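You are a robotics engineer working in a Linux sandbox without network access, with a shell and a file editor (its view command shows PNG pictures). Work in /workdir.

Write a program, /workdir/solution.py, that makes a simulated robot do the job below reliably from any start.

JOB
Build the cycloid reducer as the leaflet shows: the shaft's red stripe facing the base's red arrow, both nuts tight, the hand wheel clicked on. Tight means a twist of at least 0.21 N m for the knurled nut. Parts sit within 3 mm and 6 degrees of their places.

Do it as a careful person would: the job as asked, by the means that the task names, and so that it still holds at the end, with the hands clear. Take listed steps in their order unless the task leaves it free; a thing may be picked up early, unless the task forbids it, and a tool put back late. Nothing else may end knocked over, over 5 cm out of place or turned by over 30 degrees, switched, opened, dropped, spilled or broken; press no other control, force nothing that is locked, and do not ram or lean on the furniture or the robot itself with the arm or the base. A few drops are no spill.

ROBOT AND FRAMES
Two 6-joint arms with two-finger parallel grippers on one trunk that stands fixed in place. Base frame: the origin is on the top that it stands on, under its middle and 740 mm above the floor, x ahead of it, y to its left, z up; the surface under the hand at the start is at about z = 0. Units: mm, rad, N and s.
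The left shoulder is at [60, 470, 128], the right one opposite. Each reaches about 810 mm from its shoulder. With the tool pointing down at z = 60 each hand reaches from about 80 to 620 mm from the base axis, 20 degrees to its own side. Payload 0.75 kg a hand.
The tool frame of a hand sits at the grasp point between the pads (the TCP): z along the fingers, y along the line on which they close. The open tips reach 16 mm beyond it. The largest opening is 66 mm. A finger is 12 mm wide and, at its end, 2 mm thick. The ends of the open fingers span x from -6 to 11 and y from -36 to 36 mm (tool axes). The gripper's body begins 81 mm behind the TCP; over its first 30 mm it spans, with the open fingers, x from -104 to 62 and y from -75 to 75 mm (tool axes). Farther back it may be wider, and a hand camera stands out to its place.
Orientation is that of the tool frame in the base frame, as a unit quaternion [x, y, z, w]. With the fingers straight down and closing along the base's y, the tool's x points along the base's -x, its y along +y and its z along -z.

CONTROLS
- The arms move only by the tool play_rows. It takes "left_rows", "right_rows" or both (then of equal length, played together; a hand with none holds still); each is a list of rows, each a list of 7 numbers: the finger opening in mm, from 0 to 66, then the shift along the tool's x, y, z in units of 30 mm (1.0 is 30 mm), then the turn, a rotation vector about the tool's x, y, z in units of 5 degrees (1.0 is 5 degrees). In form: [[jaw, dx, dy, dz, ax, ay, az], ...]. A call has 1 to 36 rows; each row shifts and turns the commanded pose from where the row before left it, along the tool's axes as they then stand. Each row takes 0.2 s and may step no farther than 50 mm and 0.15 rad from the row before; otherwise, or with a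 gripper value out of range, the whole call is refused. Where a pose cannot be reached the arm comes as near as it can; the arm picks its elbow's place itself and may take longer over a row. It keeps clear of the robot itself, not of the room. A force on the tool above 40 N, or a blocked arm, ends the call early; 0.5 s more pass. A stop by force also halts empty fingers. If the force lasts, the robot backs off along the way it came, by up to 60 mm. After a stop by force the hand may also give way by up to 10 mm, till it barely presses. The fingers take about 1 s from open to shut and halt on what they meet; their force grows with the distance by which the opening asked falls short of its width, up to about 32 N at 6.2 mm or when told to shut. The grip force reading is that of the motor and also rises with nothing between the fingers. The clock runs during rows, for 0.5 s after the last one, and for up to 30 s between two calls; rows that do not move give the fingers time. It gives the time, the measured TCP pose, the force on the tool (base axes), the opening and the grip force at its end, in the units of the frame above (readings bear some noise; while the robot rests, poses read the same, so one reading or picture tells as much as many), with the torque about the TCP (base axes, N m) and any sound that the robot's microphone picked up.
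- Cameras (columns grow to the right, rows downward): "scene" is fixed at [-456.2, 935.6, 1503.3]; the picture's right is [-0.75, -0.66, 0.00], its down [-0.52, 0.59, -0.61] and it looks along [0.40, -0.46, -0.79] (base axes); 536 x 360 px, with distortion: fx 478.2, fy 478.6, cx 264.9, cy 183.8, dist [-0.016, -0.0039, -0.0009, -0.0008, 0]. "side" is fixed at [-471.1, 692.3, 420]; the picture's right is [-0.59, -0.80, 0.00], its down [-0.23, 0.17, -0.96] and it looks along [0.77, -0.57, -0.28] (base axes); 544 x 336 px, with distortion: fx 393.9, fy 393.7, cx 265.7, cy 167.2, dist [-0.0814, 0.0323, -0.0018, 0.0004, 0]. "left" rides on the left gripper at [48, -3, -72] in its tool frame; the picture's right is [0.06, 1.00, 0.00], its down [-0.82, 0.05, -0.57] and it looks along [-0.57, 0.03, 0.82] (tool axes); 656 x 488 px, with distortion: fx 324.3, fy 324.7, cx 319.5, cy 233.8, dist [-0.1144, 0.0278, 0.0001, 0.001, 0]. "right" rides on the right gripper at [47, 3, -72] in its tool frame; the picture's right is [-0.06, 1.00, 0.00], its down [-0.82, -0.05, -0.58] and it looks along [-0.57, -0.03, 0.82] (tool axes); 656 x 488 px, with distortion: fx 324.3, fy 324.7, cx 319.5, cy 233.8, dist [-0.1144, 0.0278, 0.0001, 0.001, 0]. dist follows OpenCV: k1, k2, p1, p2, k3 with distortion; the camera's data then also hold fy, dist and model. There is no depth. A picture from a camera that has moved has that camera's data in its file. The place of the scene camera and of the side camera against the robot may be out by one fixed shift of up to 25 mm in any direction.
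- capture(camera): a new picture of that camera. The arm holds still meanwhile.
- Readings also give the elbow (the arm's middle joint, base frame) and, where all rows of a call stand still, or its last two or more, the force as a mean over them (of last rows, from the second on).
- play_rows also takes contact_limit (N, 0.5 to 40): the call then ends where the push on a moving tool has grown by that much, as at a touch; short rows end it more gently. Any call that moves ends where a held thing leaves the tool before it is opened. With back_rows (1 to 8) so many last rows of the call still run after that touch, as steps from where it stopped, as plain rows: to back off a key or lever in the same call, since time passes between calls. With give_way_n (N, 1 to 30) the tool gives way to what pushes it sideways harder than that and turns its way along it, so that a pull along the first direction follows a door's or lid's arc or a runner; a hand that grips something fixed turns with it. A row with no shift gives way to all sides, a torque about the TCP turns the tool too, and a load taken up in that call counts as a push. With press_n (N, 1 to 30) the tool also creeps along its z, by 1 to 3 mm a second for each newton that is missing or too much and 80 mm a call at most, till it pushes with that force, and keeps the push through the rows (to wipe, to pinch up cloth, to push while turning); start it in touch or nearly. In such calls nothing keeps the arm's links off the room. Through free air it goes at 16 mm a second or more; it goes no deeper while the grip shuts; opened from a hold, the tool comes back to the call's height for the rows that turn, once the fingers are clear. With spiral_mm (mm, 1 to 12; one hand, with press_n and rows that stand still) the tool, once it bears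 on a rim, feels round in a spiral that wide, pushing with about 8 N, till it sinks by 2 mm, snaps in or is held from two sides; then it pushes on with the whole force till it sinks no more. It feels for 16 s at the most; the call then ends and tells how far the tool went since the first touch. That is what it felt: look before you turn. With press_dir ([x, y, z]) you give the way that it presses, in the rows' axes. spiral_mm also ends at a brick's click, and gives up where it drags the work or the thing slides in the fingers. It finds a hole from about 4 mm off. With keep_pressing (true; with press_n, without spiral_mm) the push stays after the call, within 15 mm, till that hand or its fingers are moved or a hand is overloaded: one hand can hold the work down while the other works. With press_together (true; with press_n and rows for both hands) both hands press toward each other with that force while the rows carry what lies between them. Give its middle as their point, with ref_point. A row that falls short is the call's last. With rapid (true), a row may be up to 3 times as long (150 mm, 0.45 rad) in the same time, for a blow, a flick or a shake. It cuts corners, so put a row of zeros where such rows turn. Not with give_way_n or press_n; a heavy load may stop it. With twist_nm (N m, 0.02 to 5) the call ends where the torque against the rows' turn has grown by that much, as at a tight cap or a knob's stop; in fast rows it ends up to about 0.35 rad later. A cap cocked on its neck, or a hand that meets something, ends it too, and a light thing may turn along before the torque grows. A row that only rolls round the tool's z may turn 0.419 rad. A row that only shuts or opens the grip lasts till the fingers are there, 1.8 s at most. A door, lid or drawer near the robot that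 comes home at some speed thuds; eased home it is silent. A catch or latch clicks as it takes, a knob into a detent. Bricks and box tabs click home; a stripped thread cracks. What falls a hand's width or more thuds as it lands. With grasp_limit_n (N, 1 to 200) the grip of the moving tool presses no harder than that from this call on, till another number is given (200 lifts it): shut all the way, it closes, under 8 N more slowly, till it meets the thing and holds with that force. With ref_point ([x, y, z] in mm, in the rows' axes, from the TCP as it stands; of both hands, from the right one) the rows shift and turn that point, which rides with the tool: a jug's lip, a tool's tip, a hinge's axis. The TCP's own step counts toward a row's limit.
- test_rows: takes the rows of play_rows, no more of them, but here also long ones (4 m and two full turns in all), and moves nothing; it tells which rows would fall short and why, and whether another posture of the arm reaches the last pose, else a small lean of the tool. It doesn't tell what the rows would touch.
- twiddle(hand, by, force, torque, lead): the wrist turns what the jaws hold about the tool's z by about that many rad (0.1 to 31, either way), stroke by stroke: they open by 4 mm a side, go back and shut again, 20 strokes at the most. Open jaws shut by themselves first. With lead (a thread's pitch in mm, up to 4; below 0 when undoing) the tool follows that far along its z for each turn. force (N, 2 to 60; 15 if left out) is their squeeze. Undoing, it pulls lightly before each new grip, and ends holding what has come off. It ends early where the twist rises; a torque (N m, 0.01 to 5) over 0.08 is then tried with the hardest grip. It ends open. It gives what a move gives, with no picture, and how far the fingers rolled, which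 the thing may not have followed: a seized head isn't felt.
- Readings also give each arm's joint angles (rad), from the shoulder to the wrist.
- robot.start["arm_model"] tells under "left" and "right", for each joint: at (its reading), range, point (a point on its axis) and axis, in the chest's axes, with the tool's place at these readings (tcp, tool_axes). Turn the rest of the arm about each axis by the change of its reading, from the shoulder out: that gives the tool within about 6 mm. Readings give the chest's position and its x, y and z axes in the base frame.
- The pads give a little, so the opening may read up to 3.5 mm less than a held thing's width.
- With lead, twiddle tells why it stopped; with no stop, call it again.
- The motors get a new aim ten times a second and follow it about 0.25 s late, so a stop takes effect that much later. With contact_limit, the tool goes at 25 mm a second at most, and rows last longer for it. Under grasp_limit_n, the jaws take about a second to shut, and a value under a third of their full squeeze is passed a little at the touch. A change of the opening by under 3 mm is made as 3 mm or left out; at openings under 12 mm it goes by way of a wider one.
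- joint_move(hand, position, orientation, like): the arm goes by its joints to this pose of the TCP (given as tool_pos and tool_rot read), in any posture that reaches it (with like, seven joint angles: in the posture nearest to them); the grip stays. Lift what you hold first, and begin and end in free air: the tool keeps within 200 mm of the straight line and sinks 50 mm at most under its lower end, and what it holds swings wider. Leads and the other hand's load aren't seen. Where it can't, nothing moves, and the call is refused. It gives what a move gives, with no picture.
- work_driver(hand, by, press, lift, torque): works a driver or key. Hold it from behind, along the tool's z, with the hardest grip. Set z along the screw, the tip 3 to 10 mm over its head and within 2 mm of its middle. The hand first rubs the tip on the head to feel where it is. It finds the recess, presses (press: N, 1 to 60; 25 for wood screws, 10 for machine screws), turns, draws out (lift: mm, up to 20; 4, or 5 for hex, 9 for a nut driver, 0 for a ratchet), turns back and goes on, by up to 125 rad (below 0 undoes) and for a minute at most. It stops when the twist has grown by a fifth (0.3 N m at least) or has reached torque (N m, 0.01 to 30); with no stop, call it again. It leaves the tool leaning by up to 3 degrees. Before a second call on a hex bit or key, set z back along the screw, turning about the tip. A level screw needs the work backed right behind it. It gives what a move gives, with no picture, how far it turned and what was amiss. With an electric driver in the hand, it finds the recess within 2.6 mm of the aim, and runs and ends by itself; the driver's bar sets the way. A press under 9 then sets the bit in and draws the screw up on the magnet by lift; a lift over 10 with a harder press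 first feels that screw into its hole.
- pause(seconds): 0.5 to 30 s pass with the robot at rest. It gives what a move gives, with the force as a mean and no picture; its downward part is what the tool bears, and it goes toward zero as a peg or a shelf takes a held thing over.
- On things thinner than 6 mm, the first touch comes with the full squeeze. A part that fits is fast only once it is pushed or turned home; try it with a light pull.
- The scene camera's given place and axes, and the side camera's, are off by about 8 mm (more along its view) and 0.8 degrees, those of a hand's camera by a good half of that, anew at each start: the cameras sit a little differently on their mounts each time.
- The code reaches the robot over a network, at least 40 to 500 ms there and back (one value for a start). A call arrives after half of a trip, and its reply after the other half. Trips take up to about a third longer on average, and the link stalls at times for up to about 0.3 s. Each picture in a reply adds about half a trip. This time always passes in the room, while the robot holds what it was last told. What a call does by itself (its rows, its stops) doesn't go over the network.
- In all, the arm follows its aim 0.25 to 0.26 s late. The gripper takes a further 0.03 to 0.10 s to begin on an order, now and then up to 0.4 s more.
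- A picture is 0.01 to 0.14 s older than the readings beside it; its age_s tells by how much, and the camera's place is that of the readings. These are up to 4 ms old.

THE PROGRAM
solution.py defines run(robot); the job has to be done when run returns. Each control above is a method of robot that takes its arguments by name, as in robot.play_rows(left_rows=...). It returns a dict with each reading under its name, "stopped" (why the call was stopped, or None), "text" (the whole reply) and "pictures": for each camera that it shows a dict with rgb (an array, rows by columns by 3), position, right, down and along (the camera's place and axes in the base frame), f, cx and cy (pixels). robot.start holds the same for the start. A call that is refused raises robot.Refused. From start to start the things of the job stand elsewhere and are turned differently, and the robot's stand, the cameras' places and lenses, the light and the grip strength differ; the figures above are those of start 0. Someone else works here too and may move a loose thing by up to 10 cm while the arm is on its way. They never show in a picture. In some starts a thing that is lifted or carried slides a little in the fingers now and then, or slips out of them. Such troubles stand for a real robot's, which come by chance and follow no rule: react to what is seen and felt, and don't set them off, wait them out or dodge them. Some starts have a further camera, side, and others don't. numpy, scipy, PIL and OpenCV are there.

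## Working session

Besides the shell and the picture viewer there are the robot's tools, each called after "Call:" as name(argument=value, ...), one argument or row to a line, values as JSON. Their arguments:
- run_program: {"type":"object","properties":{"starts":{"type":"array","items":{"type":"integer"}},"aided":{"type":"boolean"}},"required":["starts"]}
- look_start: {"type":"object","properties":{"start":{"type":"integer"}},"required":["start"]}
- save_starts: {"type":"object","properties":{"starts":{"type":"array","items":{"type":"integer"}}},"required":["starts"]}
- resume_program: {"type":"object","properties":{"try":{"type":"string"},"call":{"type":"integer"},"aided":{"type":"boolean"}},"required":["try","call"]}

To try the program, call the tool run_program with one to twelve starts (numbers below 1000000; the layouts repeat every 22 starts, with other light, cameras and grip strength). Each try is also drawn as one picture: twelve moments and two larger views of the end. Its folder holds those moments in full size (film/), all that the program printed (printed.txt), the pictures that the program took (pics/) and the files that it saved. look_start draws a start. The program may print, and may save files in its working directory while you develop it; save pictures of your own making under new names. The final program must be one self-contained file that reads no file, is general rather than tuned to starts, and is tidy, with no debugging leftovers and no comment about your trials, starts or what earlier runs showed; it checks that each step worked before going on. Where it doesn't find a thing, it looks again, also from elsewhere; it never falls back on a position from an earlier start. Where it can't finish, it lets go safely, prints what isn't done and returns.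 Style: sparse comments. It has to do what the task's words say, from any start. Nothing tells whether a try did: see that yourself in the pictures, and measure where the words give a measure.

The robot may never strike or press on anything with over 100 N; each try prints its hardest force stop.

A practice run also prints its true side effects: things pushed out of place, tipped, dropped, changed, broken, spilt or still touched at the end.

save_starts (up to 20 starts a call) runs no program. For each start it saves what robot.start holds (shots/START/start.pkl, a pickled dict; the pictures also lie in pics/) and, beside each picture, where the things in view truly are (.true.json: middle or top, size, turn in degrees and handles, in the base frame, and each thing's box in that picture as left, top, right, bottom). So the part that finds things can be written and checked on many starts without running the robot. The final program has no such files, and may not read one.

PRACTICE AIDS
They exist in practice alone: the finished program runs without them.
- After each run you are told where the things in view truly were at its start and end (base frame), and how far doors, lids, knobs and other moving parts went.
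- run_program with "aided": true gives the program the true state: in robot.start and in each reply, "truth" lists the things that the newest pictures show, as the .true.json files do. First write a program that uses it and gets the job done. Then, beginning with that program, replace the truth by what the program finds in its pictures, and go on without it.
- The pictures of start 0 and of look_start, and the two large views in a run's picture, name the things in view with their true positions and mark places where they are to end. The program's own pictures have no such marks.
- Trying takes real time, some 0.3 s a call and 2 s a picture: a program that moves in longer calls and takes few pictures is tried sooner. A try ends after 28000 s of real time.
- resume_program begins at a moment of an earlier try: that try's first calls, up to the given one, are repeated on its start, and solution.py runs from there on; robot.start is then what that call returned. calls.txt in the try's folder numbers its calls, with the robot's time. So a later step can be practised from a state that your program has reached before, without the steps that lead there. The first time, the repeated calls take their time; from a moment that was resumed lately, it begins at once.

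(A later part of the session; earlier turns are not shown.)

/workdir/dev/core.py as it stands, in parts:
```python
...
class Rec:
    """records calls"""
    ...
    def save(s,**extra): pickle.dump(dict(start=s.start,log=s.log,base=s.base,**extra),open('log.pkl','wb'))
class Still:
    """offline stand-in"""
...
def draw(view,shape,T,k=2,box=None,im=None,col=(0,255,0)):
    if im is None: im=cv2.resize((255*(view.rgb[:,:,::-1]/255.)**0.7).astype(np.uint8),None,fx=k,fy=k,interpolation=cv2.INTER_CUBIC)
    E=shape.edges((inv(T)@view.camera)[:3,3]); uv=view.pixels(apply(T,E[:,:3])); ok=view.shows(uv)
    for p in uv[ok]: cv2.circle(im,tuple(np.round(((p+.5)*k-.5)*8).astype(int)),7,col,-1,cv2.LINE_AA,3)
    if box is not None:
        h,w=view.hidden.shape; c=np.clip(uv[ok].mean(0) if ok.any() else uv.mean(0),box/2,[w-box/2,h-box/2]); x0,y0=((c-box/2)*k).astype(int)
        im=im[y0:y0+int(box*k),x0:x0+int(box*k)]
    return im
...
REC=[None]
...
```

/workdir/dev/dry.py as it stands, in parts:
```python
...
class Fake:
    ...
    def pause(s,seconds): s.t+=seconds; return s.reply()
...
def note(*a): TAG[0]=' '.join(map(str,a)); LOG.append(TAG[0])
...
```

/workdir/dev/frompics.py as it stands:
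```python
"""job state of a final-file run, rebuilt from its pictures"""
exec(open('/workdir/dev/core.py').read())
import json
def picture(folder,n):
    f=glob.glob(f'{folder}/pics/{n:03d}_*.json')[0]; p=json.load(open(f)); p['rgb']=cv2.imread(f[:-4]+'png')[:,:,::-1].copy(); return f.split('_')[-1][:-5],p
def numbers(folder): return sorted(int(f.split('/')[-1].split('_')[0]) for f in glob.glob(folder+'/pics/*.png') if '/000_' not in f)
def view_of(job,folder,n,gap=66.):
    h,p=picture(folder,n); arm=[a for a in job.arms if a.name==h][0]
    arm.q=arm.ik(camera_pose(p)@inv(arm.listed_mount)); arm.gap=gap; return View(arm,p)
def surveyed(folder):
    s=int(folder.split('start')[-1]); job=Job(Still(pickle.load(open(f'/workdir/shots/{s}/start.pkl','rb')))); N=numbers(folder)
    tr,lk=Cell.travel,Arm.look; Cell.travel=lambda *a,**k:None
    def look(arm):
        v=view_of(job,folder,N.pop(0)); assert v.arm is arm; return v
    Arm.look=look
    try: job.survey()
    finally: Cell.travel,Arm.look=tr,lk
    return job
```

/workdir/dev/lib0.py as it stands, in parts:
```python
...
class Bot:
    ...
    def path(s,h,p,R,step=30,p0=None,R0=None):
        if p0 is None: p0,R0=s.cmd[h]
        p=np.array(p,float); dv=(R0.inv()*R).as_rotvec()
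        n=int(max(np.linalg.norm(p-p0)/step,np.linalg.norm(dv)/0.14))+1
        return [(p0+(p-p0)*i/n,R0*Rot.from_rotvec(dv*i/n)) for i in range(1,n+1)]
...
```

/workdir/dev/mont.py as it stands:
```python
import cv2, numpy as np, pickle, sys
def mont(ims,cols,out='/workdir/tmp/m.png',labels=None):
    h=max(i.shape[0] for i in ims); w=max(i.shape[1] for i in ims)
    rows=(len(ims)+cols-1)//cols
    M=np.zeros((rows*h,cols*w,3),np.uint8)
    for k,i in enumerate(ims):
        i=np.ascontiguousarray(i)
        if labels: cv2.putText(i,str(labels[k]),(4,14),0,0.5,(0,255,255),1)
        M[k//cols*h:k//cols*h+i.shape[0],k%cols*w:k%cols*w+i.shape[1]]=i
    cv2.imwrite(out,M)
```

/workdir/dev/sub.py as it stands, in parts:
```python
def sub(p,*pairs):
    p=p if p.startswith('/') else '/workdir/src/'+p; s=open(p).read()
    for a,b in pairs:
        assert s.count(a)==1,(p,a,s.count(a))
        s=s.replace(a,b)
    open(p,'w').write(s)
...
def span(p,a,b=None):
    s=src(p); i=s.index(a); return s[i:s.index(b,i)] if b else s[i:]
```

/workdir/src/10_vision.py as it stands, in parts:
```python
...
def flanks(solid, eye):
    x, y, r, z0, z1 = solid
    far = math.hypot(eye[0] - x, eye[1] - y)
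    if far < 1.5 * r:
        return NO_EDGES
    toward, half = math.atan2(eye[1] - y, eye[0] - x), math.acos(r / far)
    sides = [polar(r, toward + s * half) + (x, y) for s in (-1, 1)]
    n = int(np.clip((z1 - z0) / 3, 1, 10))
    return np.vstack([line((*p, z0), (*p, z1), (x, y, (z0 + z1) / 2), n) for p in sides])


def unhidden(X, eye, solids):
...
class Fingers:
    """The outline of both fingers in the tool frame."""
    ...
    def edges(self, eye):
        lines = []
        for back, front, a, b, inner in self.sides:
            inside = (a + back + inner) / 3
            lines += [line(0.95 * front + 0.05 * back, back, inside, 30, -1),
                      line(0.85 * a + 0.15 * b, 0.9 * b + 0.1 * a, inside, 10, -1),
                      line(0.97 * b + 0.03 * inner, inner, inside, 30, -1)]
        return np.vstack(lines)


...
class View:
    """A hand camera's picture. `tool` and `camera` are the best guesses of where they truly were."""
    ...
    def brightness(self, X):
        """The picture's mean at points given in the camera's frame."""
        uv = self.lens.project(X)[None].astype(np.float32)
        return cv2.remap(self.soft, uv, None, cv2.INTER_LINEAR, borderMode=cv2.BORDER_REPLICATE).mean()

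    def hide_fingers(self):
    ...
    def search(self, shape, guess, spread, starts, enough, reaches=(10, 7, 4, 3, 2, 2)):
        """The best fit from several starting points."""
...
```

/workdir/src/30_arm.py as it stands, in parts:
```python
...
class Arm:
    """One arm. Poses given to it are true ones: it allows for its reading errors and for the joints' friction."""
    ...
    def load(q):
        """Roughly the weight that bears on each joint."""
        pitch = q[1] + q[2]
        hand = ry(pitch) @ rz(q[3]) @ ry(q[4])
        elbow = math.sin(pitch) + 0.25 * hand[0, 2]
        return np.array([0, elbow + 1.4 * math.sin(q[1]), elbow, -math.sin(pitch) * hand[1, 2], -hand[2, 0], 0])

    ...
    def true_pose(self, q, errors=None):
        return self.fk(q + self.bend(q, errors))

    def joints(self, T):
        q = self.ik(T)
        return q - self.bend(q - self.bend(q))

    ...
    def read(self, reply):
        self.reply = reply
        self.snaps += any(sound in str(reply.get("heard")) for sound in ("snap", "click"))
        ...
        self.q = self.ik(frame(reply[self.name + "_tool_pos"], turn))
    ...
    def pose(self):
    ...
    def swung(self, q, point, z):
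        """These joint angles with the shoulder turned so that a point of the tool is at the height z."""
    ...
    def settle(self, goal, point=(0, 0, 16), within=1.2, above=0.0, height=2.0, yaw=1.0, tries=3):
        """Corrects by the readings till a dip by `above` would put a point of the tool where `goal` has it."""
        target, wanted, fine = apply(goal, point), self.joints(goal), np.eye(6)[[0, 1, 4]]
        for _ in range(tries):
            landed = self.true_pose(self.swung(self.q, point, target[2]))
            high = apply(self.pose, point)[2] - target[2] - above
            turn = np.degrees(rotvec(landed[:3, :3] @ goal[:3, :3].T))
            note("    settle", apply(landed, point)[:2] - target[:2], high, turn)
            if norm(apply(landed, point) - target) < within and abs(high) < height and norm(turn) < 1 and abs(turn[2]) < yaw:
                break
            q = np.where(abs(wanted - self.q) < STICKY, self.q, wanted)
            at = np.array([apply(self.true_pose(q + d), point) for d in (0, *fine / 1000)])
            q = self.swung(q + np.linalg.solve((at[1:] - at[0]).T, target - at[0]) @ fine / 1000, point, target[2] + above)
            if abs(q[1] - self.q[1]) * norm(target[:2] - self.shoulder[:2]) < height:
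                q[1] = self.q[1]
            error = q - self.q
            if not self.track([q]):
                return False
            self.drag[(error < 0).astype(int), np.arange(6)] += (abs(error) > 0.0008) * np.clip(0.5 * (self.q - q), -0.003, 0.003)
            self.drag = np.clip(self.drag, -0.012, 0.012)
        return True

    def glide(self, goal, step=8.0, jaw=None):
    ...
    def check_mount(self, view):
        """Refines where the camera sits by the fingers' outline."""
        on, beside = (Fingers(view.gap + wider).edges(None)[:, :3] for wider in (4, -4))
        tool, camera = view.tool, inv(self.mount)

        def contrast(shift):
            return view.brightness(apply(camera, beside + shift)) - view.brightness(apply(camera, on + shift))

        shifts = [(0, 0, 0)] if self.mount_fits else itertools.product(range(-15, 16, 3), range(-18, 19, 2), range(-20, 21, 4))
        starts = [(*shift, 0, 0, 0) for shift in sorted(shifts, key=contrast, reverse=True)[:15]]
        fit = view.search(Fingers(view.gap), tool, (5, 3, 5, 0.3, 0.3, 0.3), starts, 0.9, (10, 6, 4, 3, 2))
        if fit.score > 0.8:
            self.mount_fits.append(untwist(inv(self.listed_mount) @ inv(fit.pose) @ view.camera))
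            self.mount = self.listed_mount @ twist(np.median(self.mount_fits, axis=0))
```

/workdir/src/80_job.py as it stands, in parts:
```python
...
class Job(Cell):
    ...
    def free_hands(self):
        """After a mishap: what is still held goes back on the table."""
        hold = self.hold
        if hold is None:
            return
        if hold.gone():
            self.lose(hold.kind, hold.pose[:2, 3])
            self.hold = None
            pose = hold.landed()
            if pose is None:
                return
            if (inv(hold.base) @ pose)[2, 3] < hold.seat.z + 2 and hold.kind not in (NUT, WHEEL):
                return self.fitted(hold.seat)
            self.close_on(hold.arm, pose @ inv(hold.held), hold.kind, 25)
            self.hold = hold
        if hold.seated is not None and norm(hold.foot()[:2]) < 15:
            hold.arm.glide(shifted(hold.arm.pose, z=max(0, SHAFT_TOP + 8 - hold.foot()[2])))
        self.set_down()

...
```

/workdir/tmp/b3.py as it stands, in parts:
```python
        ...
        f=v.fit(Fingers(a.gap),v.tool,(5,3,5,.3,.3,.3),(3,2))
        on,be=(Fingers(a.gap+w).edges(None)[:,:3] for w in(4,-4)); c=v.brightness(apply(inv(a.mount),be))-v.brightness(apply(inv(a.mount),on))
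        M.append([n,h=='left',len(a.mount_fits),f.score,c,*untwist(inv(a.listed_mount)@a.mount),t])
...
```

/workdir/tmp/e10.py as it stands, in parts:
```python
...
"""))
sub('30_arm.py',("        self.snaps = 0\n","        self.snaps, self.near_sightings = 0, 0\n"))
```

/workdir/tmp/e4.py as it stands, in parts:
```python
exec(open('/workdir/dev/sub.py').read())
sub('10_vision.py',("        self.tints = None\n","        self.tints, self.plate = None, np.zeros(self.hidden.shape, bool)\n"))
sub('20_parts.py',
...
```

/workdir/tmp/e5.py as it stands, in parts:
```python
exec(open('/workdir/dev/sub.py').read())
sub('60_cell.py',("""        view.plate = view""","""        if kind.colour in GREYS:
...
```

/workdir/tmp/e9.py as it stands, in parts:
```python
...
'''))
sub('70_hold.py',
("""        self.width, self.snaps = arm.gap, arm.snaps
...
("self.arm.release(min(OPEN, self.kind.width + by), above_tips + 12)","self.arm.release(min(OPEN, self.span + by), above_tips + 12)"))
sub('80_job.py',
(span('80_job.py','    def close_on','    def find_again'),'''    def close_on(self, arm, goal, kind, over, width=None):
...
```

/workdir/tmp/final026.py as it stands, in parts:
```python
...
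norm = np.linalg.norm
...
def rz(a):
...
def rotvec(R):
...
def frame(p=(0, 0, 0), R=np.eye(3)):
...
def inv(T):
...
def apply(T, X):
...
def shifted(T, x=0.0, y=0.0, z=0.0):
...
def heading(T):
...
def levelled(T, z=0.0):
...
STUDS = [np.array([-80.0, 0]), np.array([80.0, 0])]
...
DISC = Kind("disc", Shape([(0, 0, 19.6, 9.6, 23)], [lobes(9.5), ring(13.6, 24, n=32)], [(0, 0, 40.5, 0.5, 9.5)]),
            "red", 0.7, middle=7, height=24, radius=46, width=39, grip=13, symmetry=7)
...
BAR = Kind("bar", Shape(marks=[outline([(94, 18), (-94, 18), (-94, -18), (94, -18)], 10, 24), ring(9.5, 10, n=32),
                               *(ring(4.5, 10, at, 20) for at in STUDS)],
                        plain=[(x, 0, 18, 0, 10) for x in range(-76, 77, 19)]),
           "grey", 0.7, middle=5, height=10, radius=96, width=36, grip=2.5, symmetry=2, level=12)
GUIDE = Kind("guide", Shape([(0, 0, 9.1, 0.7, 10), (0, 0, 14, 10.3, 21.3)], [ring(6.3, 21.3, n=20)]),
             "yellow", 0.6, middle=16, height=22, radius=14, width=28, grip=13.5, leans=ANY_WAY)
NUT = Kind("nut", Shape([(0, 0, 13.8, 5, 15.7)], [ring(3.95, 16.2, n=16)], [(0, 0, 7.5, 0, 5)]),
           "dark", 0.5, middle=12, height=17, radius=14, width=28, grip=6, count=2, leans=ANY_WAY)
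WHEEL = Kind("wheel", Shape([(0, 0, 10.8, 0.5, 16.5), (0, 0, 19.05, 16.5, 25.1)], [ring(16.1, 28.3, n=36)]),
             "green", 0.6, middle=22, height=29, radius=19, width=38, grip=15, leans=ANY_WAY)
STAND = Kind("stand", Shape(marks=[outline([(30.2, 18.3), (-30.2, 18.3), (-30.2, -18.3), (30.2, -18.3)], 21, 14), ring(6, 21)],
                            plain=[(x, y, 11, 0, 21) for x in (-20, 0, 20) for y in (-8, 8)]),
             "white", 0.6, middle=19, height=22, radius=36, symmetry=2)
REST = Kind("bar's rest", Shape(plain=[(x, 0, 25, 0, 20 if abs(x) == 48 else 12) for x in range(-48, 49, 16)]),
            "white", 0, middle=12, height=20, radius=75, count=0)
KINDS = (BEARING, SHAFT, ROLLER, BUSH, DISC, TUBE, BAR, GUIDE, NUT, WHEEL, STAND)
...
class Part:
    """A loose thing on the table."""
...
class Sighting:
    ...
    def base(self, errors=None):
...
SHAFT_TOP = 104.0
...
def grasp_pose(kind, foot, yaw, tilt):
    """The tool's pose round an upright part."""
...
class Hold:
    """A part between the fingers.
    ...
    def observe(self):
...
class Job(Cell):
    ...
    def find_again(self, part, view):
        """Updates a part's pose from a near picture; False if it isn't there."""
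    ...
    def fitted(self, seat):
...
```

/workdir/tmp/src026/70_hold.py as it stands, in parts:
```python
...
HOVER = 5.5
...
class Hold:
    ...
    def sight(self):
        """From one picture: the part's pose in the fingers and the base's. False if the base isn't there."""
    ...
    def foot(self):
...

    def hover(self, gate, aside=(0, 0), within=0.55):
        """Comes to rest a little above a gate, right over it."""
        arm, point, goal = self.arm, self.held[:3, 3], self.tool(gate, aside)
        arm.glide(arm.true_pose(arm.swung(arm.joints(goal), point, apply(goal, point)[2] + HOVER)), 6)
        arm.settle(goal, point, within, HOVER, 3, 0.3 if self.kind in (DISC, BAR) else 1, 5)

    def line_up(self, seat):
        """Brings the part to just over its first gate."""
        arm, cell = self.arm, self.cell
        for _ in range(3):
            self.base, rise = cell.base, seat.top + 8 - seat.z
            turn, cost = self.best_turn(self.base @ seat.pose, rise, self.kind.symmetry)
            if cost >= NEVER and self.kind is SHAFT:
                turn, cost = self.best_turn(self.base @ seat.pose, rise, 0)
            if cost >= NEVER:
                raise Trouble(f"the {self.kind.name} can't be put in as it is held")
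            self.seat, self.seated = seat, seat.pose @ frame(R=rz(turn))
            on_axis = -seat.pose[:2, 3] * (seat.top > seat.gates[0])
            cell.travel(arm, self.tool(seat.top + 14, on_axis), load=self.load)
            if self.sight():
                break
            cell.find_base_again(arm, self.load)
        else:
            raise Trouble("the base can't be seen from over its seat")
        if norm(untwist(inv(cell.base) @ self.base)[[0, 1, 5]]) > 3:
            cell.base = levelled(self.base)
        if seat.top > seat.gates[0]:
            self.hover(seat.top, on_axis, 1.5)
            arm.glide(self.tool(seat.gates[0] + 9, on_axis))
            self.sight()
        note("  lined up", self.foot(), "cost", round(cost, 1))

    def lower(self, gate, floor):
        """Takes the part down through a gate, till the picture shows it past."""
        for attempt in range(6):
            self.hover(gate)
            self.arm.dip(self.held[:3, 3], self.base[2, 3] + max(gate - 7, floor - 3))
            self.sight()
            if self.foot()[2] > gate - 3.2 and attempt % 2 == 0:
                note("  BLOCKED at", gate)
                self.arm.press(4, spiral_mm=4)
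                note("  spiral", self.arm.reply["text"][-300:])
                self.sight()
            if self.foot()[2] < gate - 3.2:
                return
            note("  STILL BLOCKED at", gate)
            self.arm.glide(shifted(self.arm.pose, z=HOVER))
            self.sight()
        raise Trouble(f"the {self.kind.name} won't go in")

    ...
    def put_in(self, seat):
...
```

```bash
cd /workdir && cat > tmp/ed.py <<'EOF'
exec(open('/workdir/dev/sub.py').read())
sub('30_arm.py',
('''        on, beside = (Fingers(view.gap + wider).edges(None)[:, :3] for wider in (4, -4))
        tool, camera = view.tool, inv(self.mount)
''','''        fingers, camera = Fingers(view.gap), inv(self.mount)
        on, beside = (fingers.lines[:, :3] * (1 - inward) + fingers.lines[:, 6:9] * inward for inward in (0.25, -0.25))
'''),
('view.search(Fingers(view.gap), tool, (5, 3, 5','view.search(fingers, view.tool, (5, 3, 5'))
sub('10_vision.py',
('''for s in (-1, 1)]

    def edges(self, eye):
        lines = []
''','''for s in (-1, 1)]
        lines = []
'''),
('''        return np.vstack(lines)
''','''        self.lines = np.vstack(lines)

    def edges(self, eye):
        return self.lines
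'''))
sub('/workdir/tmp/b3.py',("on,be=(Fingers(a.gap+w).edges(None)[:,:3] for w in(4,-4))","L=Fingers(a.gap).lines; on,be=(L[:,:3]*(1-k)+L[:,6:9]*k for k in(.25,-.25))"))
EOF
python tmp/ed.py; export OMP_NUM_THREADS=1 OPENBLAS_NUM_THREADS=1; time python tmp/b3.py
```

```text
192 none [[  9.     1.     0.     0.24   2.18   0.     0.     0.     0.     0.     0.     0.47]
 [ 23.     1.     0.     0.25   1.8    0.     0.     0.     0.     0.     0.     0.42]
 [ 89.     1.     0.     0.11   0.76   0.     0.     0.     0.     0.     0.     0.41]
 [106.     1.     0.     0.06   1.33   0.     0.     0.     0.     0.     0.     0.53]
 [119.     1.     0.     0.04   0.82   0.     0.     0.     0.     0.     0.     0.48]
 [507.     1.     0.     0.09   1.05   0.     0.     0.     0.     0.     0.     0.51]]
[163.95   0.48   1.     0.96   4.3    0.19  -0.28  -0.19   0.01   0.03  -0.03   0.37]
[184.21   0.5    0.     0.02   0.46   2.78   2.96   5.61   0.16   0.26   0.27   0.05]
[  0.     0.     1.     0.85   3.03  -6.12  -8.89 -15.52  -0.41  -0.54  -0.68   0.3 ]
[519.     1.     1.     1.     5.75  10.54  10.21  14.98   0.47   0.63   0.66   0.69]
[[111.     1.     1.     0.96   3.03   0.28   2.17 -12.61  -0.15   0.28  -0.53   0.3 ]
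 [515.     0.     1.     0.9    3.08   2.26  -3.17  -3.16   0.18   0.03   0.1    0.36]
 [163.     0.     1.     0.86   3.29   3.36  -1.71   4.39  -0.04  -0.39   0.52   0.47]
 [ 14.     0.     1.     0.93   3.3   -1.64  -3.49  -1.18   0.34  -0.09  -0.15   0.45]
 [ 19.     1.     1.     0.98   3.45  -3.54  -3.26  -6.15  -0.07   0.07  -0.26   0.34]
 [517.     1.     1.     0.89   3.45   3.42  -0.65   4.24   0.25   0.51   0.19   0.48]]
[[ 17.     0.     1.     0.98   5.17   0.82   1.71 -15.52   0.04  -0.22  -0.01   0.38]
 [ 42.     0.     1.     0.91   4.98  -0.26   2.62  14.98  -0.15  -0.12  -0.05   0.36]
 [  6.     1.     1.     0.95   4.33   3.88   0.28  14.54   0.1   -0.15  -0.43   0.34]
 [ 11.     0.     1.     0.96   4.55  -3.75   1.25  12.23   0.02  -0.37   0.29   0.35]
 [111.     1.     1.     0.96   3.03   0.28   2.17 -12.61  -0.15   0.28  -0.53   0.3 ]
 [152.     0.     1.     0.95   4.11  -3.53  10.21  -5.67  -0.09   0.01   0.28   0.36]
 [ 96.     0.     1.     0.99   4.53   0.87   5.    10.88   0.02  -0.14   0.11   0.35]
 [115.     0.     1.     0.93   4.65   1.62   1.22  11.66   0.06  -0.13   0.13   0.37]]
[[141.     1.     1.     0.85   3.78  -3.29   0.    -0.78   0.06   0.42  -0.24   0.46]
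 [163.     0.     1.     0.86   3.29   3.36  -1.71   4.39  -0.04  -0.39   0.52   0.47]
 [ 99.     0.     1.     0.89   3.52  -0.9    1.48  -8.    -0.1   -0.02   0.16   0.49]
 [517.     1.     1.     0.89   3.45   3.42  -0.65   4.24   0.25   0.51   0.19   0.48]
 [146.     0.     1.     0.89   3.59   0.3   -1.22   0.06   0.13   0.05  -0.07   0.45]
 [516.     0.     1.     0.89   4.75  -5.01   1.26  -5.08   0.31  -0.31   0.26   0.47]]
real	1m14.716s
user	1m10.646s
sys	0m0.519s
```

```bash
cd /workdir && cat > tmp/b4.py <<'EOF'
exec(open('/workdir/dev/core.py').read())
S={}
for f in sorted(glob.glob('shots/*/start.pkl')): S[int(f.split('/')[1])]=pickle.load(open(f,'rb'))
S.update(pickle.load(open('tmp/starts.pkl','rb'))); ims=[]
a=Arm(Still(S[158]),'left'); print(158,a.mount_fits)
for n in (9,23,89,106,119,507):
    s=S[n]; a=Arm(Still(s),'left'); v=View(a,s['pictures']['left']); fingers=Fingers(a.gap); camera=inv(a.mount)
    on, beside = (fingers.lines[:, :3] * (1 - inward) + fingers.lines[:, 6:9] * inward for inward in (0.25, -0.25))
    c=lambda shift: v.brightness(apply(camera, beside + shift)) - v.brightness(apply(camera, on + shift))
    G=sorted(itertools.product(range(-15, 16, 3), range(-18, 19, 2), range(-20, 21, 4)),key=c,reverse=True)[:15]
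    f=v.search(fingers,v.tool,(5,3,5,.3,.3,.3),[(*g,0,0,0) for g in G],.9,(10,6,4,3,2)); print(n,G[:3],c(G[0]),f.x,f.score,a.gap)
    ims.append(cv2.resize(draw(v,fingers,f.pose,k=1),None,fx=.7,fy=.7))
mont(ims,3)
EOF
python tmp/b4.py
```

```text
158 [array([10.54, -1.02,  1.09, -0.02,  0.26,  0.  ])]
9 [(3, 0, -8), (3, -2, -8), (3, -2, -4)] 4.16732 [ 3.92 -1.48 -3.66  0.13  0.25  0.05] 0.8 65.9
23 [(-3, -4, 0), (-3, -4, -4), (-3, -2, 8)] 2.9128213 [-3.4  -3.07  5.1   0.1   0.    0.21] 0.6785714285714286 66.0
89 [(-15, 0, -12), (-15, 0, -8), (-15, 0, -16)] 2.6840153 [-15.25  -0.35  -9.82   0.07   0.07  -0.02] 0.30714285714285716 66.1
106 [(6, -2, -4), (6, -2, 8), (6, -2, -8)] 3.002308 [ 6.93 -2.15  2.03  0.12  0.26 -0.17] 0.7428571428571429 66.0
119 [(3, -6, -8), (3, -4, -4), (3, -6, -4)] 3.9293656 [ 4.7  -4.61 -3.06 -0.    0.22  0.39] 0.7857142857142857 66.0
507 [(0, 4, -4), (-9, 2, -16), (-3, 2, -4)] 2.497106 [-0.54  3.14 -0.61  0.07  0.17  0.07] 0.5357142857142857 66.0
```

View /workdir/tmp/m.png

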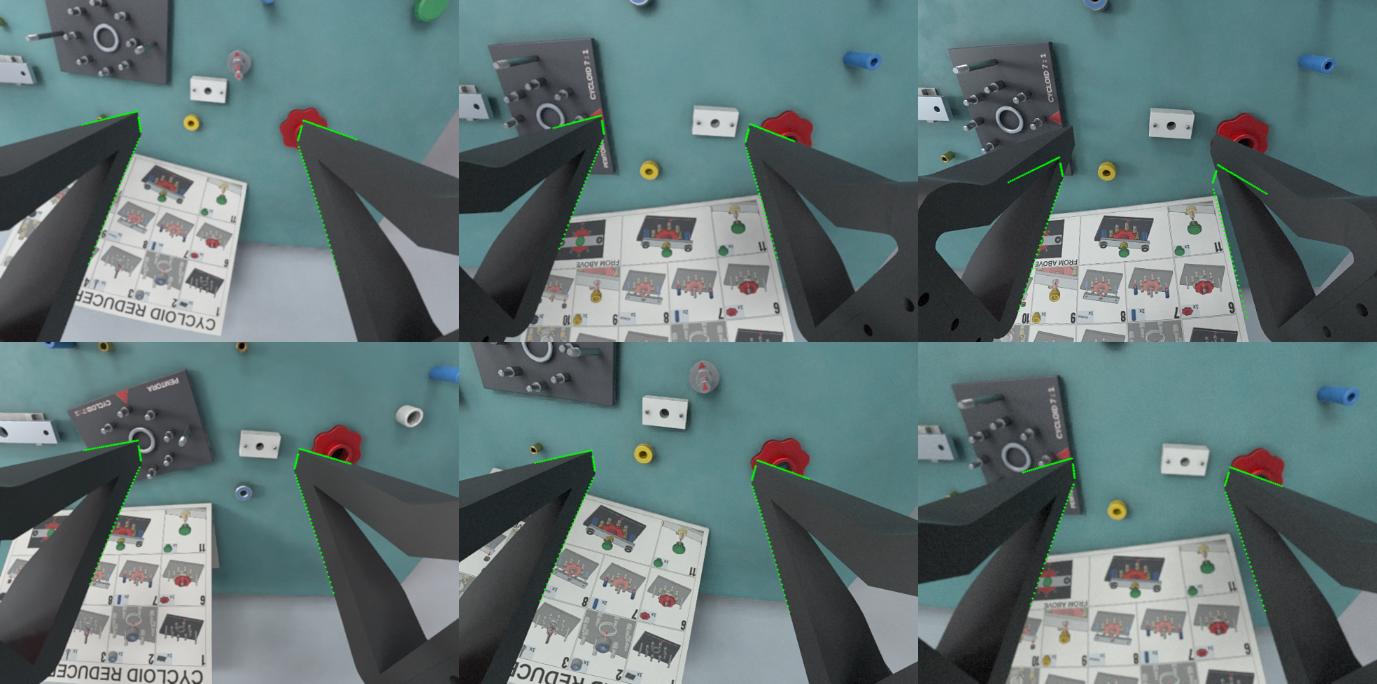

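```bash
cd /workdir && cat > tmp/ed.py <<'EOF'
exec(open('/workdir/dev/sub.py').read())
sub('30_arm.py',
("shifts = [(0, 0, 0)] if self.mount_fits else itertools.product(","shifts = itertools.product("))
EOF
python tmp/ed.py; cat >> dev/frompics.py <<'EOF'
def saved_job(s):
    class U(pickle.Unpickler):
        def find_class(u,m,n): return globals()[n] if m in('core','__main__') else super().find_class(m,n)
        def persistent_load(u,i): return [k for k in (*KINDS,REST) if k.name==i][0]
    return U(open(f'/workdir/tmp/job_{s}.pkl','rb')).load()
EOF
cat > tmp/b5.py <<'EOF'
exec(open('/workdir/dev/frompics.py').read())
F='runs/026_start163'; job=saved_job(163)
for st in job.steps[:6]:
    for seat in st: job.fitted(seat)
bar=[p for p in job.loose if p.kind is BAR][0]; arm=job.arms[1]
v=view_of(job,F,371).hide_fingers(); print(job.find_again(bar,v),bar.pose[:3,3],math.degrees(heading(bar.pose)))
G=grasp_pose(BAR,bar.pose[:3,3],math.radians(90),math.radians(20)); 
v=view_of(job,F,378,35.); print('tool',v.tool[:3,2])
G=grasp_pose(BAR,bar.pose[:3,3],heading(bar.pose)+(math.pi if math.sin(heading(bar.pose))<0 else 0),math.radians(20))
h=Hold(job,arm,bar,inv(G)@bar.pose); seat=job.steps[6][0]; h.seat=seat; h.seated=seat.pose; ims=[]
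for n in (378,381,389,391,393,396):
    v=view_of(job,F,n,35.).hide_fingers(); job.look=lambda a:v; h.observe()
    P=inv(h.base)@h.pose; print(n,'tilt',np.degrees(rotvec(P[:3,:3])),'holes',apply(P,[(-80,0,0),(80,0,0)]).ravel(),'base',h.base[:3,3],math.degrees(heading(h.base)),'q',arm.q)
    im=draw(v,job.shape,h.base,k=1); v.hidden[:]=0; v.hide_fingers(); ims.append(draw(v,BAR.shape,h.pose,k=1,im=im,col=(0,0,255)))
mont(ims[:4],2)
EOF
python tmp/b5.py
```

```text
pick bar right off [-1.14  2.65] merit 0.67 lean 0.0 z 11.53
True [ 340.92 -163.39   11.56] 89.51600111686004
tool [ 0.04  0.34 -0.94]
  held [-0.41  0.01 -1.19  0.29  0.06 -0.33] 0.86 108
  base [-0.81 -0.57 -0.69 -0.28 -0.38 -0.78] 0.57 175
  foot [  3.47  -2.23 117.79] [0.6, -0.3, -0.1]
378 tilt [  -0.61    1.3  -179.25] holes [ 83.46  -1.19 117.26 -76.52  -3.27 118.33] base [281.32  91.72  -0.69] -95.2833674821475 q [ 1.18  0.87  0.69  0.11  1.22 -0.35]
  held [ 0.02  0.03  0.07 -0.07  0.07 -0.03] 0.9 108
  base [-0.31  0.34  0.86  0.33  0.04  0.46] 0.5 266
  foot [ 4.68 -2.02 90.56] [0.6, -0.3, -0.1]
381 tilt [   1.29    1.1  -179.48] holes [ 84.67  -1.31  91.71 -75.31  -2.73  89.4 ] base [281.69  92.     0.17] -94.82279862527935 q [ 1.18  0.89  0.75  0.1   1.17 -0.36]
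  held [-0.04 -0.01  0.13  0.08  3.36 -0.03] 0.78 109
  base [0.08 0.55 1.23 0.12 0.18 0.33] 0.59 266
  foot [ 0.39 -1.76 82.49] [0.6, -0.3, -0.1]
389 tilt [ -5.79  -0.53 179.24] holes [ 80.22  -2.7   87.64 -79.44  -0.81  77.33] base [282.23  91.89   1.39] -94.48928487932727 q [ 1.18  0.9   0.75  0.11  1.14 -0.34]
  held [-0.05 -0.02  0.42 -0.37  8.87 -0.  ] 0.8 107
  base [-0.08 -0.06 -0.18 -0.14 -0.04  0.14] 0.59 244
  foot [-0.28 -0.78 75.7 ] [0.6, -0.3, -0.1]
391 tilt [-11.68  -2.25 179.31] holes [ 79.05  -1.32  86.07 -79.6   -0.24  65.33] base [282.18  91.97   1.21] -94.35214662317217 q [ 1.17  0.84  0.91  0.15  0.96 -0.39]
  held [ 0.63 -0.03 -0.07  0.01  9.02 -0.01] 0.69 108
  base [-0.38 -0.42 -0.16 -0.01 -0.02  0.13] 0.61 258
  foot [-0.73 -0.72 75.48] [0.6, -0.3, -0.1]
393 tilt [-11.64  -2.21 179.13] holes [ 78.59  -1.52  85.82 -80.06   0.08  65.13] base [281.78  92.38   1.05] -94.22332152528799 q [ 1.15  0.75  1.12  0.27  0.7  -0.51]
  held [-0.9   0.01  2.37  0.76  1.53  0.33] 0.59 109
  base [ 0.48  0.34  0.51  0.53 -0.32 -0.34] 0.55 239
  foot [-1.15 -0.47 74.78] [0.6, -0.3, -0.1]
396 tilt [-11.26  -0.53 179.49] holes [ 78.23  -0.72  84.78 -80.52  -0.23  64.79] base [282.09  91.87   1.57] -94.55997306227184 q [ 1.15  0.75  1.15  0.29  0.65 -0.53]
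```

View /workdir/tmp/m.png

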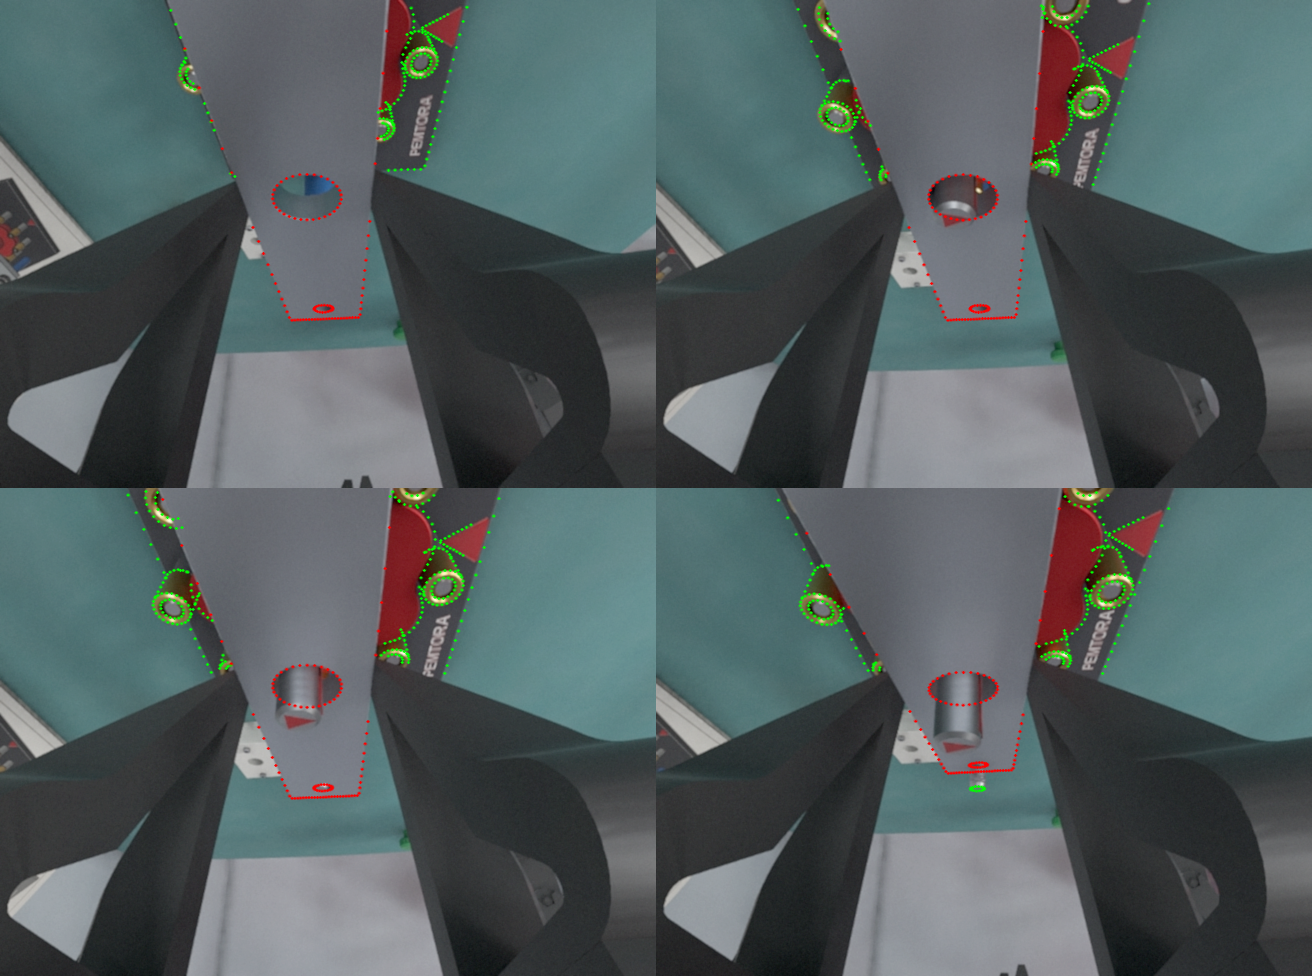

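```bash
cd /workdir && for d in runs/018_*; do echo $d; awk '/pick bar/{f=1} /pick guide/{f=0} f' $d/notes.txt | awk '/lined up/{g=1} g' | grep -v "base \[" | cut -c1-120 | head -12; done | head -150
```

```text
runs/018_start132
[333]   lined up [ 0.58 -0.84 95.86] cost 3.4
[334]     settle [-0.88  0.25] -1.38 [ 0.02 -0.12 -0.02]
[335]     settle [ 0.25 -0.46] -1.77 [-0.02 -0.21 -0.02]
[337]   held [-0.    0.01  0.07 -0.06  0.27 -0.04] 0.9 108
[337]   foot [ 0.17 -0.08 82.79] [-6.4, -16.7, -7.4]
[339]   held [ 0.01 -0.01  0.07  0.07  0.85 -0.1 ] 0.83 108
[339]   foot [-0.97  0.53 61.68] [7.0, 16.9, 7.1]
[341] == state 341
runs/018_start133
[378]   lined up [-0.1   0.27 93.66] cost 0.3
[379]     settle [-0.1   0.33] -3.2 [0.39 0.09 0.07]
[380]     settle [-0.79 -0.12] 0.0 [0.19 0.16 0.06]
[381]     settle [-0.36  0.37] 0.54 [ 0.04 -0.15  0.06]
[383]   held [-0.19 -0.02  0.15 -0.11  0.03 -0.04] 0.9 109
[383]   foot [ 0.63 -0.24 78.28] [-1.5, -0.4, -4.0]
[385]   held [-0.   -0.02  0.15  0.34 -0.04 -0.06] 0.75 109
[385]   foot [ 0.12 -0.69 61.63] [1.8, 3.8, 5.2]
[387] == state 387
runs/018_start134
[299]   lined up [ 2.2  -0.01 95.87] cost 0.2
[300]     settle [ 0.71 -0.38] -1.91 [ 0.16 -0.16  0.11]
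[301]     settle [0.82 0.1 ] -2.23 [ 0.36 -0.17  0.11]
[302]     settle [0.47 0.49] -1.02 [ 0.15 -0.03  0.11]
[303]     settle [0.47 0.2 ] -1.12 [ 0.16 -0.04  0.11]
[305]   held [-0.1   0.01  0.24  0.02  0.05 -0.01] 0.86 108
[305]   foot [ 0.34 -0.29 80.32] [7.3, 16.1, 2.1]
[307]   held [-0.09 -0.    0.05 -0.05  0.09  0.  ] 0.81 108
[307]   foot [ 0.45  0.15 62.3 ] [3.9, 8.5, 2.1]
[309] == state 309
runs/018_start135
[327]   lined up [-2.44 -1.6  91.2 ] cost 3.7
[328]     settle [-1.76 -2.45] -4.89 [-0.24  0.01  0.27]
[329]     settle [-0.1  -1.74] -1.74 [-0.2   0.07  0.05]
[330]     settle [-0.64 -0.13] -0.38 [0.03 0.07 0.05]
[331]     settle [-0.13 -0.43] -0.29 [0.02 0.07 0.05]
[333]   held [-0.05  0.02 -0.1   0.09  0.3   0.  ] 0.86 108
[333]   foot [-0.7  -0.59 78.8 ] [1.6, 5.2, -3.4]
[335]   held [-0.03  0.01  0.03 -0.01 -0.58  0.13] 0.81 108
[335]   foot [-0.64 -0.36 65.59] [-6.1, -15.6, -3.4]
[337]   held [-0.05 -0.    0.13 -0.02 -0.47  0.02] 0.78 108
[337]   foot [-0.08  0.17 61.98] [6.3, 14.2, 7.6]
[339] == state 339
runs/018_start136
[326]   lined up [ 0.21  0.93 94.27] cost 1.7
[327]     settle [-0.27  0.09] -2.05 [ 0.34 -0.26 -0.18]
[329]   held [-0.15  0.03  0.14  0.07  0.16 -0.04] 0.9 108
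[329]   foot [ 0.61  0.18 81.74] [1.5, 1.9, 0.0]
[331]   held [-0.1   0.    0.16 -0.03 -0.4  -0.01] 0.81 108
[331]   foot [ 0.23  0.03 61.56] [-0.4, -1.8, 2.7]
[333] == state 333
runs/018_start137
[360]   lined up [-0.18  0.69 96.49] cost 1.2
[361]     settle [ 0.98 -0.25] -1.78 [-0.16 -0.02 -0.06]
[362]     settle [-0.39 -0.05] -1.68 [-0.17 -0.02  0.19]
[364]   held [-0.01  0.    0.13 -0.06  0.07 -0.01] 0.82 110
[364]   foot [-0.38  0.76 80.27] [3.7, 8.9, -1.4]
[366]   held [-0.1   0.01  0.14  0.08  0.83  0.02] 0.79 110
[366]   foot [ 0.12  0.13 62.39] [1.5, 4.5, 4.4]
[368] == state 368
runs/018_start141
runs/018_start142
[344]   lined up [ 0.91 -2.31 94.39] cost 2.5
[345]     settle [-1.22 -0.08] -3.37 [-0.18  0.13 -0.01]
[346]     settle [-0.69 -0.2 ] -2.78 [-0.2  -0.02  0.05]
[347]     settle [-0.17  0.35] -3.21 [-0.08 -0.24 -0.16]
[348]     settle [-0.5  -1.16] -2.36 [-0.33  0.2   0.26]
[349]     settle [-0.42 -1.  ] -2.88 [-0.23  0.21 -0.33]
[352]   held [-0.06  0.02  0.24 -0.02  0.17 -0.01] 0.86 110
[352]   foot [ 1.   -1.33 78.88] [3.9, 5.6, -1.7]
[354]   held [-0.1   0.03  0.17  0.16 -0.09  0.01] 0.72 110
[354]   foot [-0.5  -0.62 62.5 ] [1.5, 1.3, -0.2]
[356] == state 356
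runs/018_start146
[291]   lined up [ 0.75  0.41 92.95] cost 0.5
[292]     settle [ 0.6  -0.82] -3.08 [ 0.04  0.1  -0.05]
[293]     settle [-0.28  1.25] -2.68 [ 0.47 -0.05  0.05]
[294]     settle [-0.5  -1.43] -1.17 [-0.14  0.13 -0.05]
[295]     settle [-0.32  0.16] -1.69 [0.32 0.07 0.05]
[297]   held [-0.05  0.01  0.04 -0.1  -0.06  0.01] 0.88 109
[297]   foot [ 0.74  1.   79.7 ] [1.9, 8.3, -1.6]
[299]   held [-0.05 -0.    0.1  -0.03  0.66 -0.01] 0.75 110
[299]   foot [-0.35  0.31 61.99] [0.9, 5.5, -0.8]
[301] == state 301
runs/018_start149
[375]   lined up [ 2.29 -0.61 93.2 ] cost 0.2
[376]     settle [-0.47 -2.06] -4.58 [ 0.05 -0.06  0.02]
[377]     settle [-0.25 -0.42] -2.66 [ 0.07 -0.    0.17]
[379]   held [ 0.08  0.    0.09 -0.12  0.48 -0.02] 0.9 108
[379]   foot [ 0.92  0.36 87.58] [1.5, 2.8, 7.3]
[379]   BLOCKED at 88
[380]   spiral .491, -2.443] | the right tool went since the first touch: [0.6, 2.4, -16.2] | stopped in row 3 (right ha
[381]   held [-0.11  0.    0.13  0.01  0.27 -0.07] 0.86 108
[381]   foot [-1.26  0.75 71.55] [-1.1, -1.3, -1.8]
[384]   held [-0.   -0.01  0.09  0.06  1.15 -0.06] 0.79 108
[384]   foot [ 0.2  -0.34 61.86] [-1.6, -2.9, -0.5]
[386] == state 386
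runs/018_start152
runs/018_start153
[321]   lined up [ 1.66 -3.31 92.9 ] cost 0.4
[322]     settle [-2.23 -2.97] -3.2 [-0.13  0.4  -0.06]
[323]     settle [-0.43 -0.74] -0.92 [ 0.03  0.08 -0.06]
[324]     settle [-0.73 -1.13] -1.52 [-0.01  0.1   0.04]
[325]     settle [-0.53 -0.81] -2.82 [ 0.22 -0.06 -0.07]
[326]     settle [-0.87 -0.63] -0.61 [ 0.05  0.2  -0.05]
[329]   held [-0.04  0.01  0.11 -0.14  0.37 -0.  ] 0.92 108
[329]   foot [ 0.25 -1.79 82.61] [2.3, 3.7, -0.1]
[331]   held [ 0.04 -0.02  0.03 -0.1   0.51 -0.09] 0.81 108
[331]   foot [ 0.41 -1.11 62.55] [1.5, 2.4, 0.9]
[333] == state 333
```

```bash
cd /workdir && cat > tmp/ed.py <<'EOF'
exec(open('/workdir/dev/sub.py').read())
sub('70_hold.py',
(span('70_hold.py','    def hover(self','    def line_up'),'''    def height(self):
        """Of the part's foot over the base; the bar goes by its higher end."""
        feet = [(*at, 0) for at in STUDS] if self.kind is BAR else [(0, 0, 0)]
        return apply(inv(self.base) @ self.pose, feet)[:, 2].max()

    def hover(self, gate, aside=(0, 0), within=0.55):
        """Comes to rest a little above a gate, right over it."""
        arm, point, goal = self.arm, self.held[:3, 3], self.tool(gate, aside)
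        above = HOVER + 2 * (self.kind is BAR)
        arm.glide(arm.true_pose(arm.swung(arm.joints(goal), point, apply(goal, point)[2] + above)), 6)
        arm.settle(goal, point, within, above, 3, 0.3 if self.kind in (DISC, BAR) else 1, 8)

    def back_out(self, to):
        """Rights the part, so that it does not jam, and lifts it to this height."""
        for z in (self.height(), max(to, self.height())):
            self.arm.glide(levelled(self.pose, self.base[2, 3] + z) @ inv(self.held), 4)

'''),
('arm.glide(self.tool(seat.gates[0] + 9, on_axis))','arm.glide(self.tool(seat.gates[0] + 11, on_axis))'),
('if self.foot()[2] > gate - 3.2 and attempt % 2 == 0:','if self.foot()[2] > gate - 3.2 and attempt in ((2, 4) if self.kind is BAR else (0, 2, 4)):'),
('''            if self.foot()[2] < gate - 3.2:
''','''            note("  height", self.height())
            if self.height() < gate - 3.2:
'''),
('self.arm.glide(shifted(self.arm.pose, z=HOVER))','self.back_out(gate + HOVER)'))
sub('80_job.py',('hold.arm.glide(shifted(hold.arm.pose, z=max(0, SHAFT_TOP + 8 - hold.foot()[2])))','hold.back_out(SHAFT_TOP + 8)'))
sub('30_arm.py',
('''        for _ in range(tries):
            landed''','''        for leeway in 1 + 0.1 * np.arange(tries):
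            landed'''),
('if norm(apply(landed, point) - target) < within and abs(high) < height and norm(turn) < 1 and abs(turn[2]) < yaw:',
 'if max(norm(apply(landed, point) - target) / within, abs(high) / height, norm(turn), abs(turn[2]) / yaw) < leeway:'))
EOF
python tmp/ed.py; sed -n 347,357p runs/026_start163/calls.txt
cat > solution.py <<'EOF'
import os; os.environ['OMP_NUM_THREADS']=os.environ['OPENBLAS_NUM_THREADS']='1'
import sys; sys.path.insert(0,'/workdir/dev')
exec(open('/workdir/dev/frompics.py').read())
def run(robot):
    r=REC[0]=Rec(robot); F='/workdir/runs/026_start163'; job=saved_job(163); job.robot=r; job.mishaps=(Trouble,robot.Refused,ValueError)
    for st in job.steps[:6]:
        for seat in st: job.fitted(seat)
    job.loose=[p for p in job.loose if p.kind in (BAR,GUIDE,NUT,WHEEL,STAND)]
    bar=[p for p in job.loose if p.kind is BAR][0]; arm=job.arms[1]
    job.find_again(bar,view_of(job,F,371).hide_fingers()); job.loose.remove(bar); job.loose.append(Part(REST,levelled(bar.pose)))
    G=grasp_pose(BAR,bar.pose[:3,3],heading(bar.pose)+(math.pi if math.sin(heading(bar.pose))<0 else 0),math.radians(20)); arm.gap=35.
    h=job.hold=Hold(job,arm,bar,inv(G)@bar.pose); seat=job.steps[6][0]; h.seat=seat; h.seated=seat.pose@frame(R=rz(math.pi))
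    now=r.pause(seconds=0.5)
    for n in (378,381,389)+(391,)*(now['time_s']>718.4):
        v=view_of(job,F,n,35.).hide_fingers(); job.look=lambda a:v; h.observe()
    del job.look
    for a in job.arms: a.robot=r; a.read(now); a.lost=True; a.aim=a.q.copy()
    arm.jaw=0; h.width=arm.gap
    try:
        h.sight(); print('before',h.height(),h.foot(),now['time_s'])
        h.back_out(88+HOVER); h.sight(); print('backed',h.height(),h.foot())
        h.lower(88,62); print('past',h.height(),h.foot()); h.put_in(seat); print('in',h.foot())
    except Trouble as t: print('FAILED',t)
    finally: r.save()
EOF
```

```text
347 714.0 s play_rows
348 715.8 s play_rows
349 715.9 s capture
350 718.4 s play_rows
351 718.5 s capture
352 721.1 s play_rows
353 721.2 s capture
354 739.0 s play_rows
355 739.1 s capture
356 740.8 s joint_move
357 743.1 s play_rows
```

Call:
resume_program(
  try="026_start163",
  call=349,
)

```text
start 163: the program ran to its end; ended at 741 s after 18 calls; force stops 0; side effects: none; picture: runs/029_start163/film.png
truly, at the start (base frame, mm): reducer base middle [270.0, 97.0, 44.0], turned -94.0 degrees; ball bearing middle [68.0, 319.0, 9.0], turned -166.0 degrees; cam shaft middle [300.0, 312.0, 44.0], turned -71.0 degrees; brass roller middle [167.0, 174.0, 9.0], turned 4.0 degrees; brass roller middle [259.0, -105.0, 9.0], turned 144.0 degrees; brass roller middle [103.0, -1.0, 9.0], turned 149.0 degrees; brass roller middle [426.0, 52.0, 9.0], turned 162.0 degrees; brass roller middle [68.0, -139.0, 9.0], turned 172.0 degrees; brass roller middle [153.0, -260.0, 9.0], turned 77.0 degrees; brass roller middle [132.0, -208.0, 9.0], turned -108.0 degrees; cam bush middle [152.0, -69.0, 12.0], turned 166.0 degrees; lobed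 disc middle [410.0, 446.0, 12.0], turned -179.0 degrees; spacer tube middle [123.0, 235.0, 24.0], turned 49.0 degrees; spacer tube middle [205.0, 342.0, 24.0], turned -156.0 degrees; bridge bar middle [340.0, -160.0, 17.0], turned -90.0 degrees; flanged guide middle [414.0, 236.0, 11.0], turned 177.0 degrees
truly, at the end (base frame, mm): reducer base middle [270.0, 96.0, 44.0], turned -94.0 degrees; ball bearing middle [277.0, 96.0, 23.0], turned 180.0 degrees; cam shaft middle [274.0, 96.0, 60.0], turned -93.0 degrees; brass roller middle [280.0, 146.0, 41.0], turned 10.0 degrees; brass roller middle [239.0, 63.0, 41.0], turned 154.0 degrees; brass roller middle [327.0, 93.0, 41.0], turned 139.0 degrees; brass roller middle [243.0, 134.0, 41.0], turned 10.0 degrees; brass roller middle [314.0, 129.0, 41.0], turned 160.0 degrees; brass roller middle [310.0, 58.0, 41.0], turned 145.0 degrees; brass roller middle [273.0, 46.0, 41.0], turned 131.0 degrees; brass roller middle [227.0, 100.0, 41.0], turned 43.0 degrees; cam bush middle [274.0, 97.0, 47.0], turned 177.0 degrees; lobed disc middle [273.0, 96.0, 47.0], turned 112.0 degrees; spacer tube middle [281.0, 176.0, 38.0], turned 79.0 degrees; spacer tube middle [271.0, 16.0, 38.0], turned -173.0 degrees; bridge bar middle [277.0, 96.0, 67.0], turned -94.0 degrees
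before 87.65902600342986 [ 0.39 -1.74 82.45] 718.0
backed 96.35632643755187 [ 0.46 -2.44 88.53]
past 81.17356610153534 [ 0.73 -0.46 80.55]
in [ 0.06  0.48 78.38]
```

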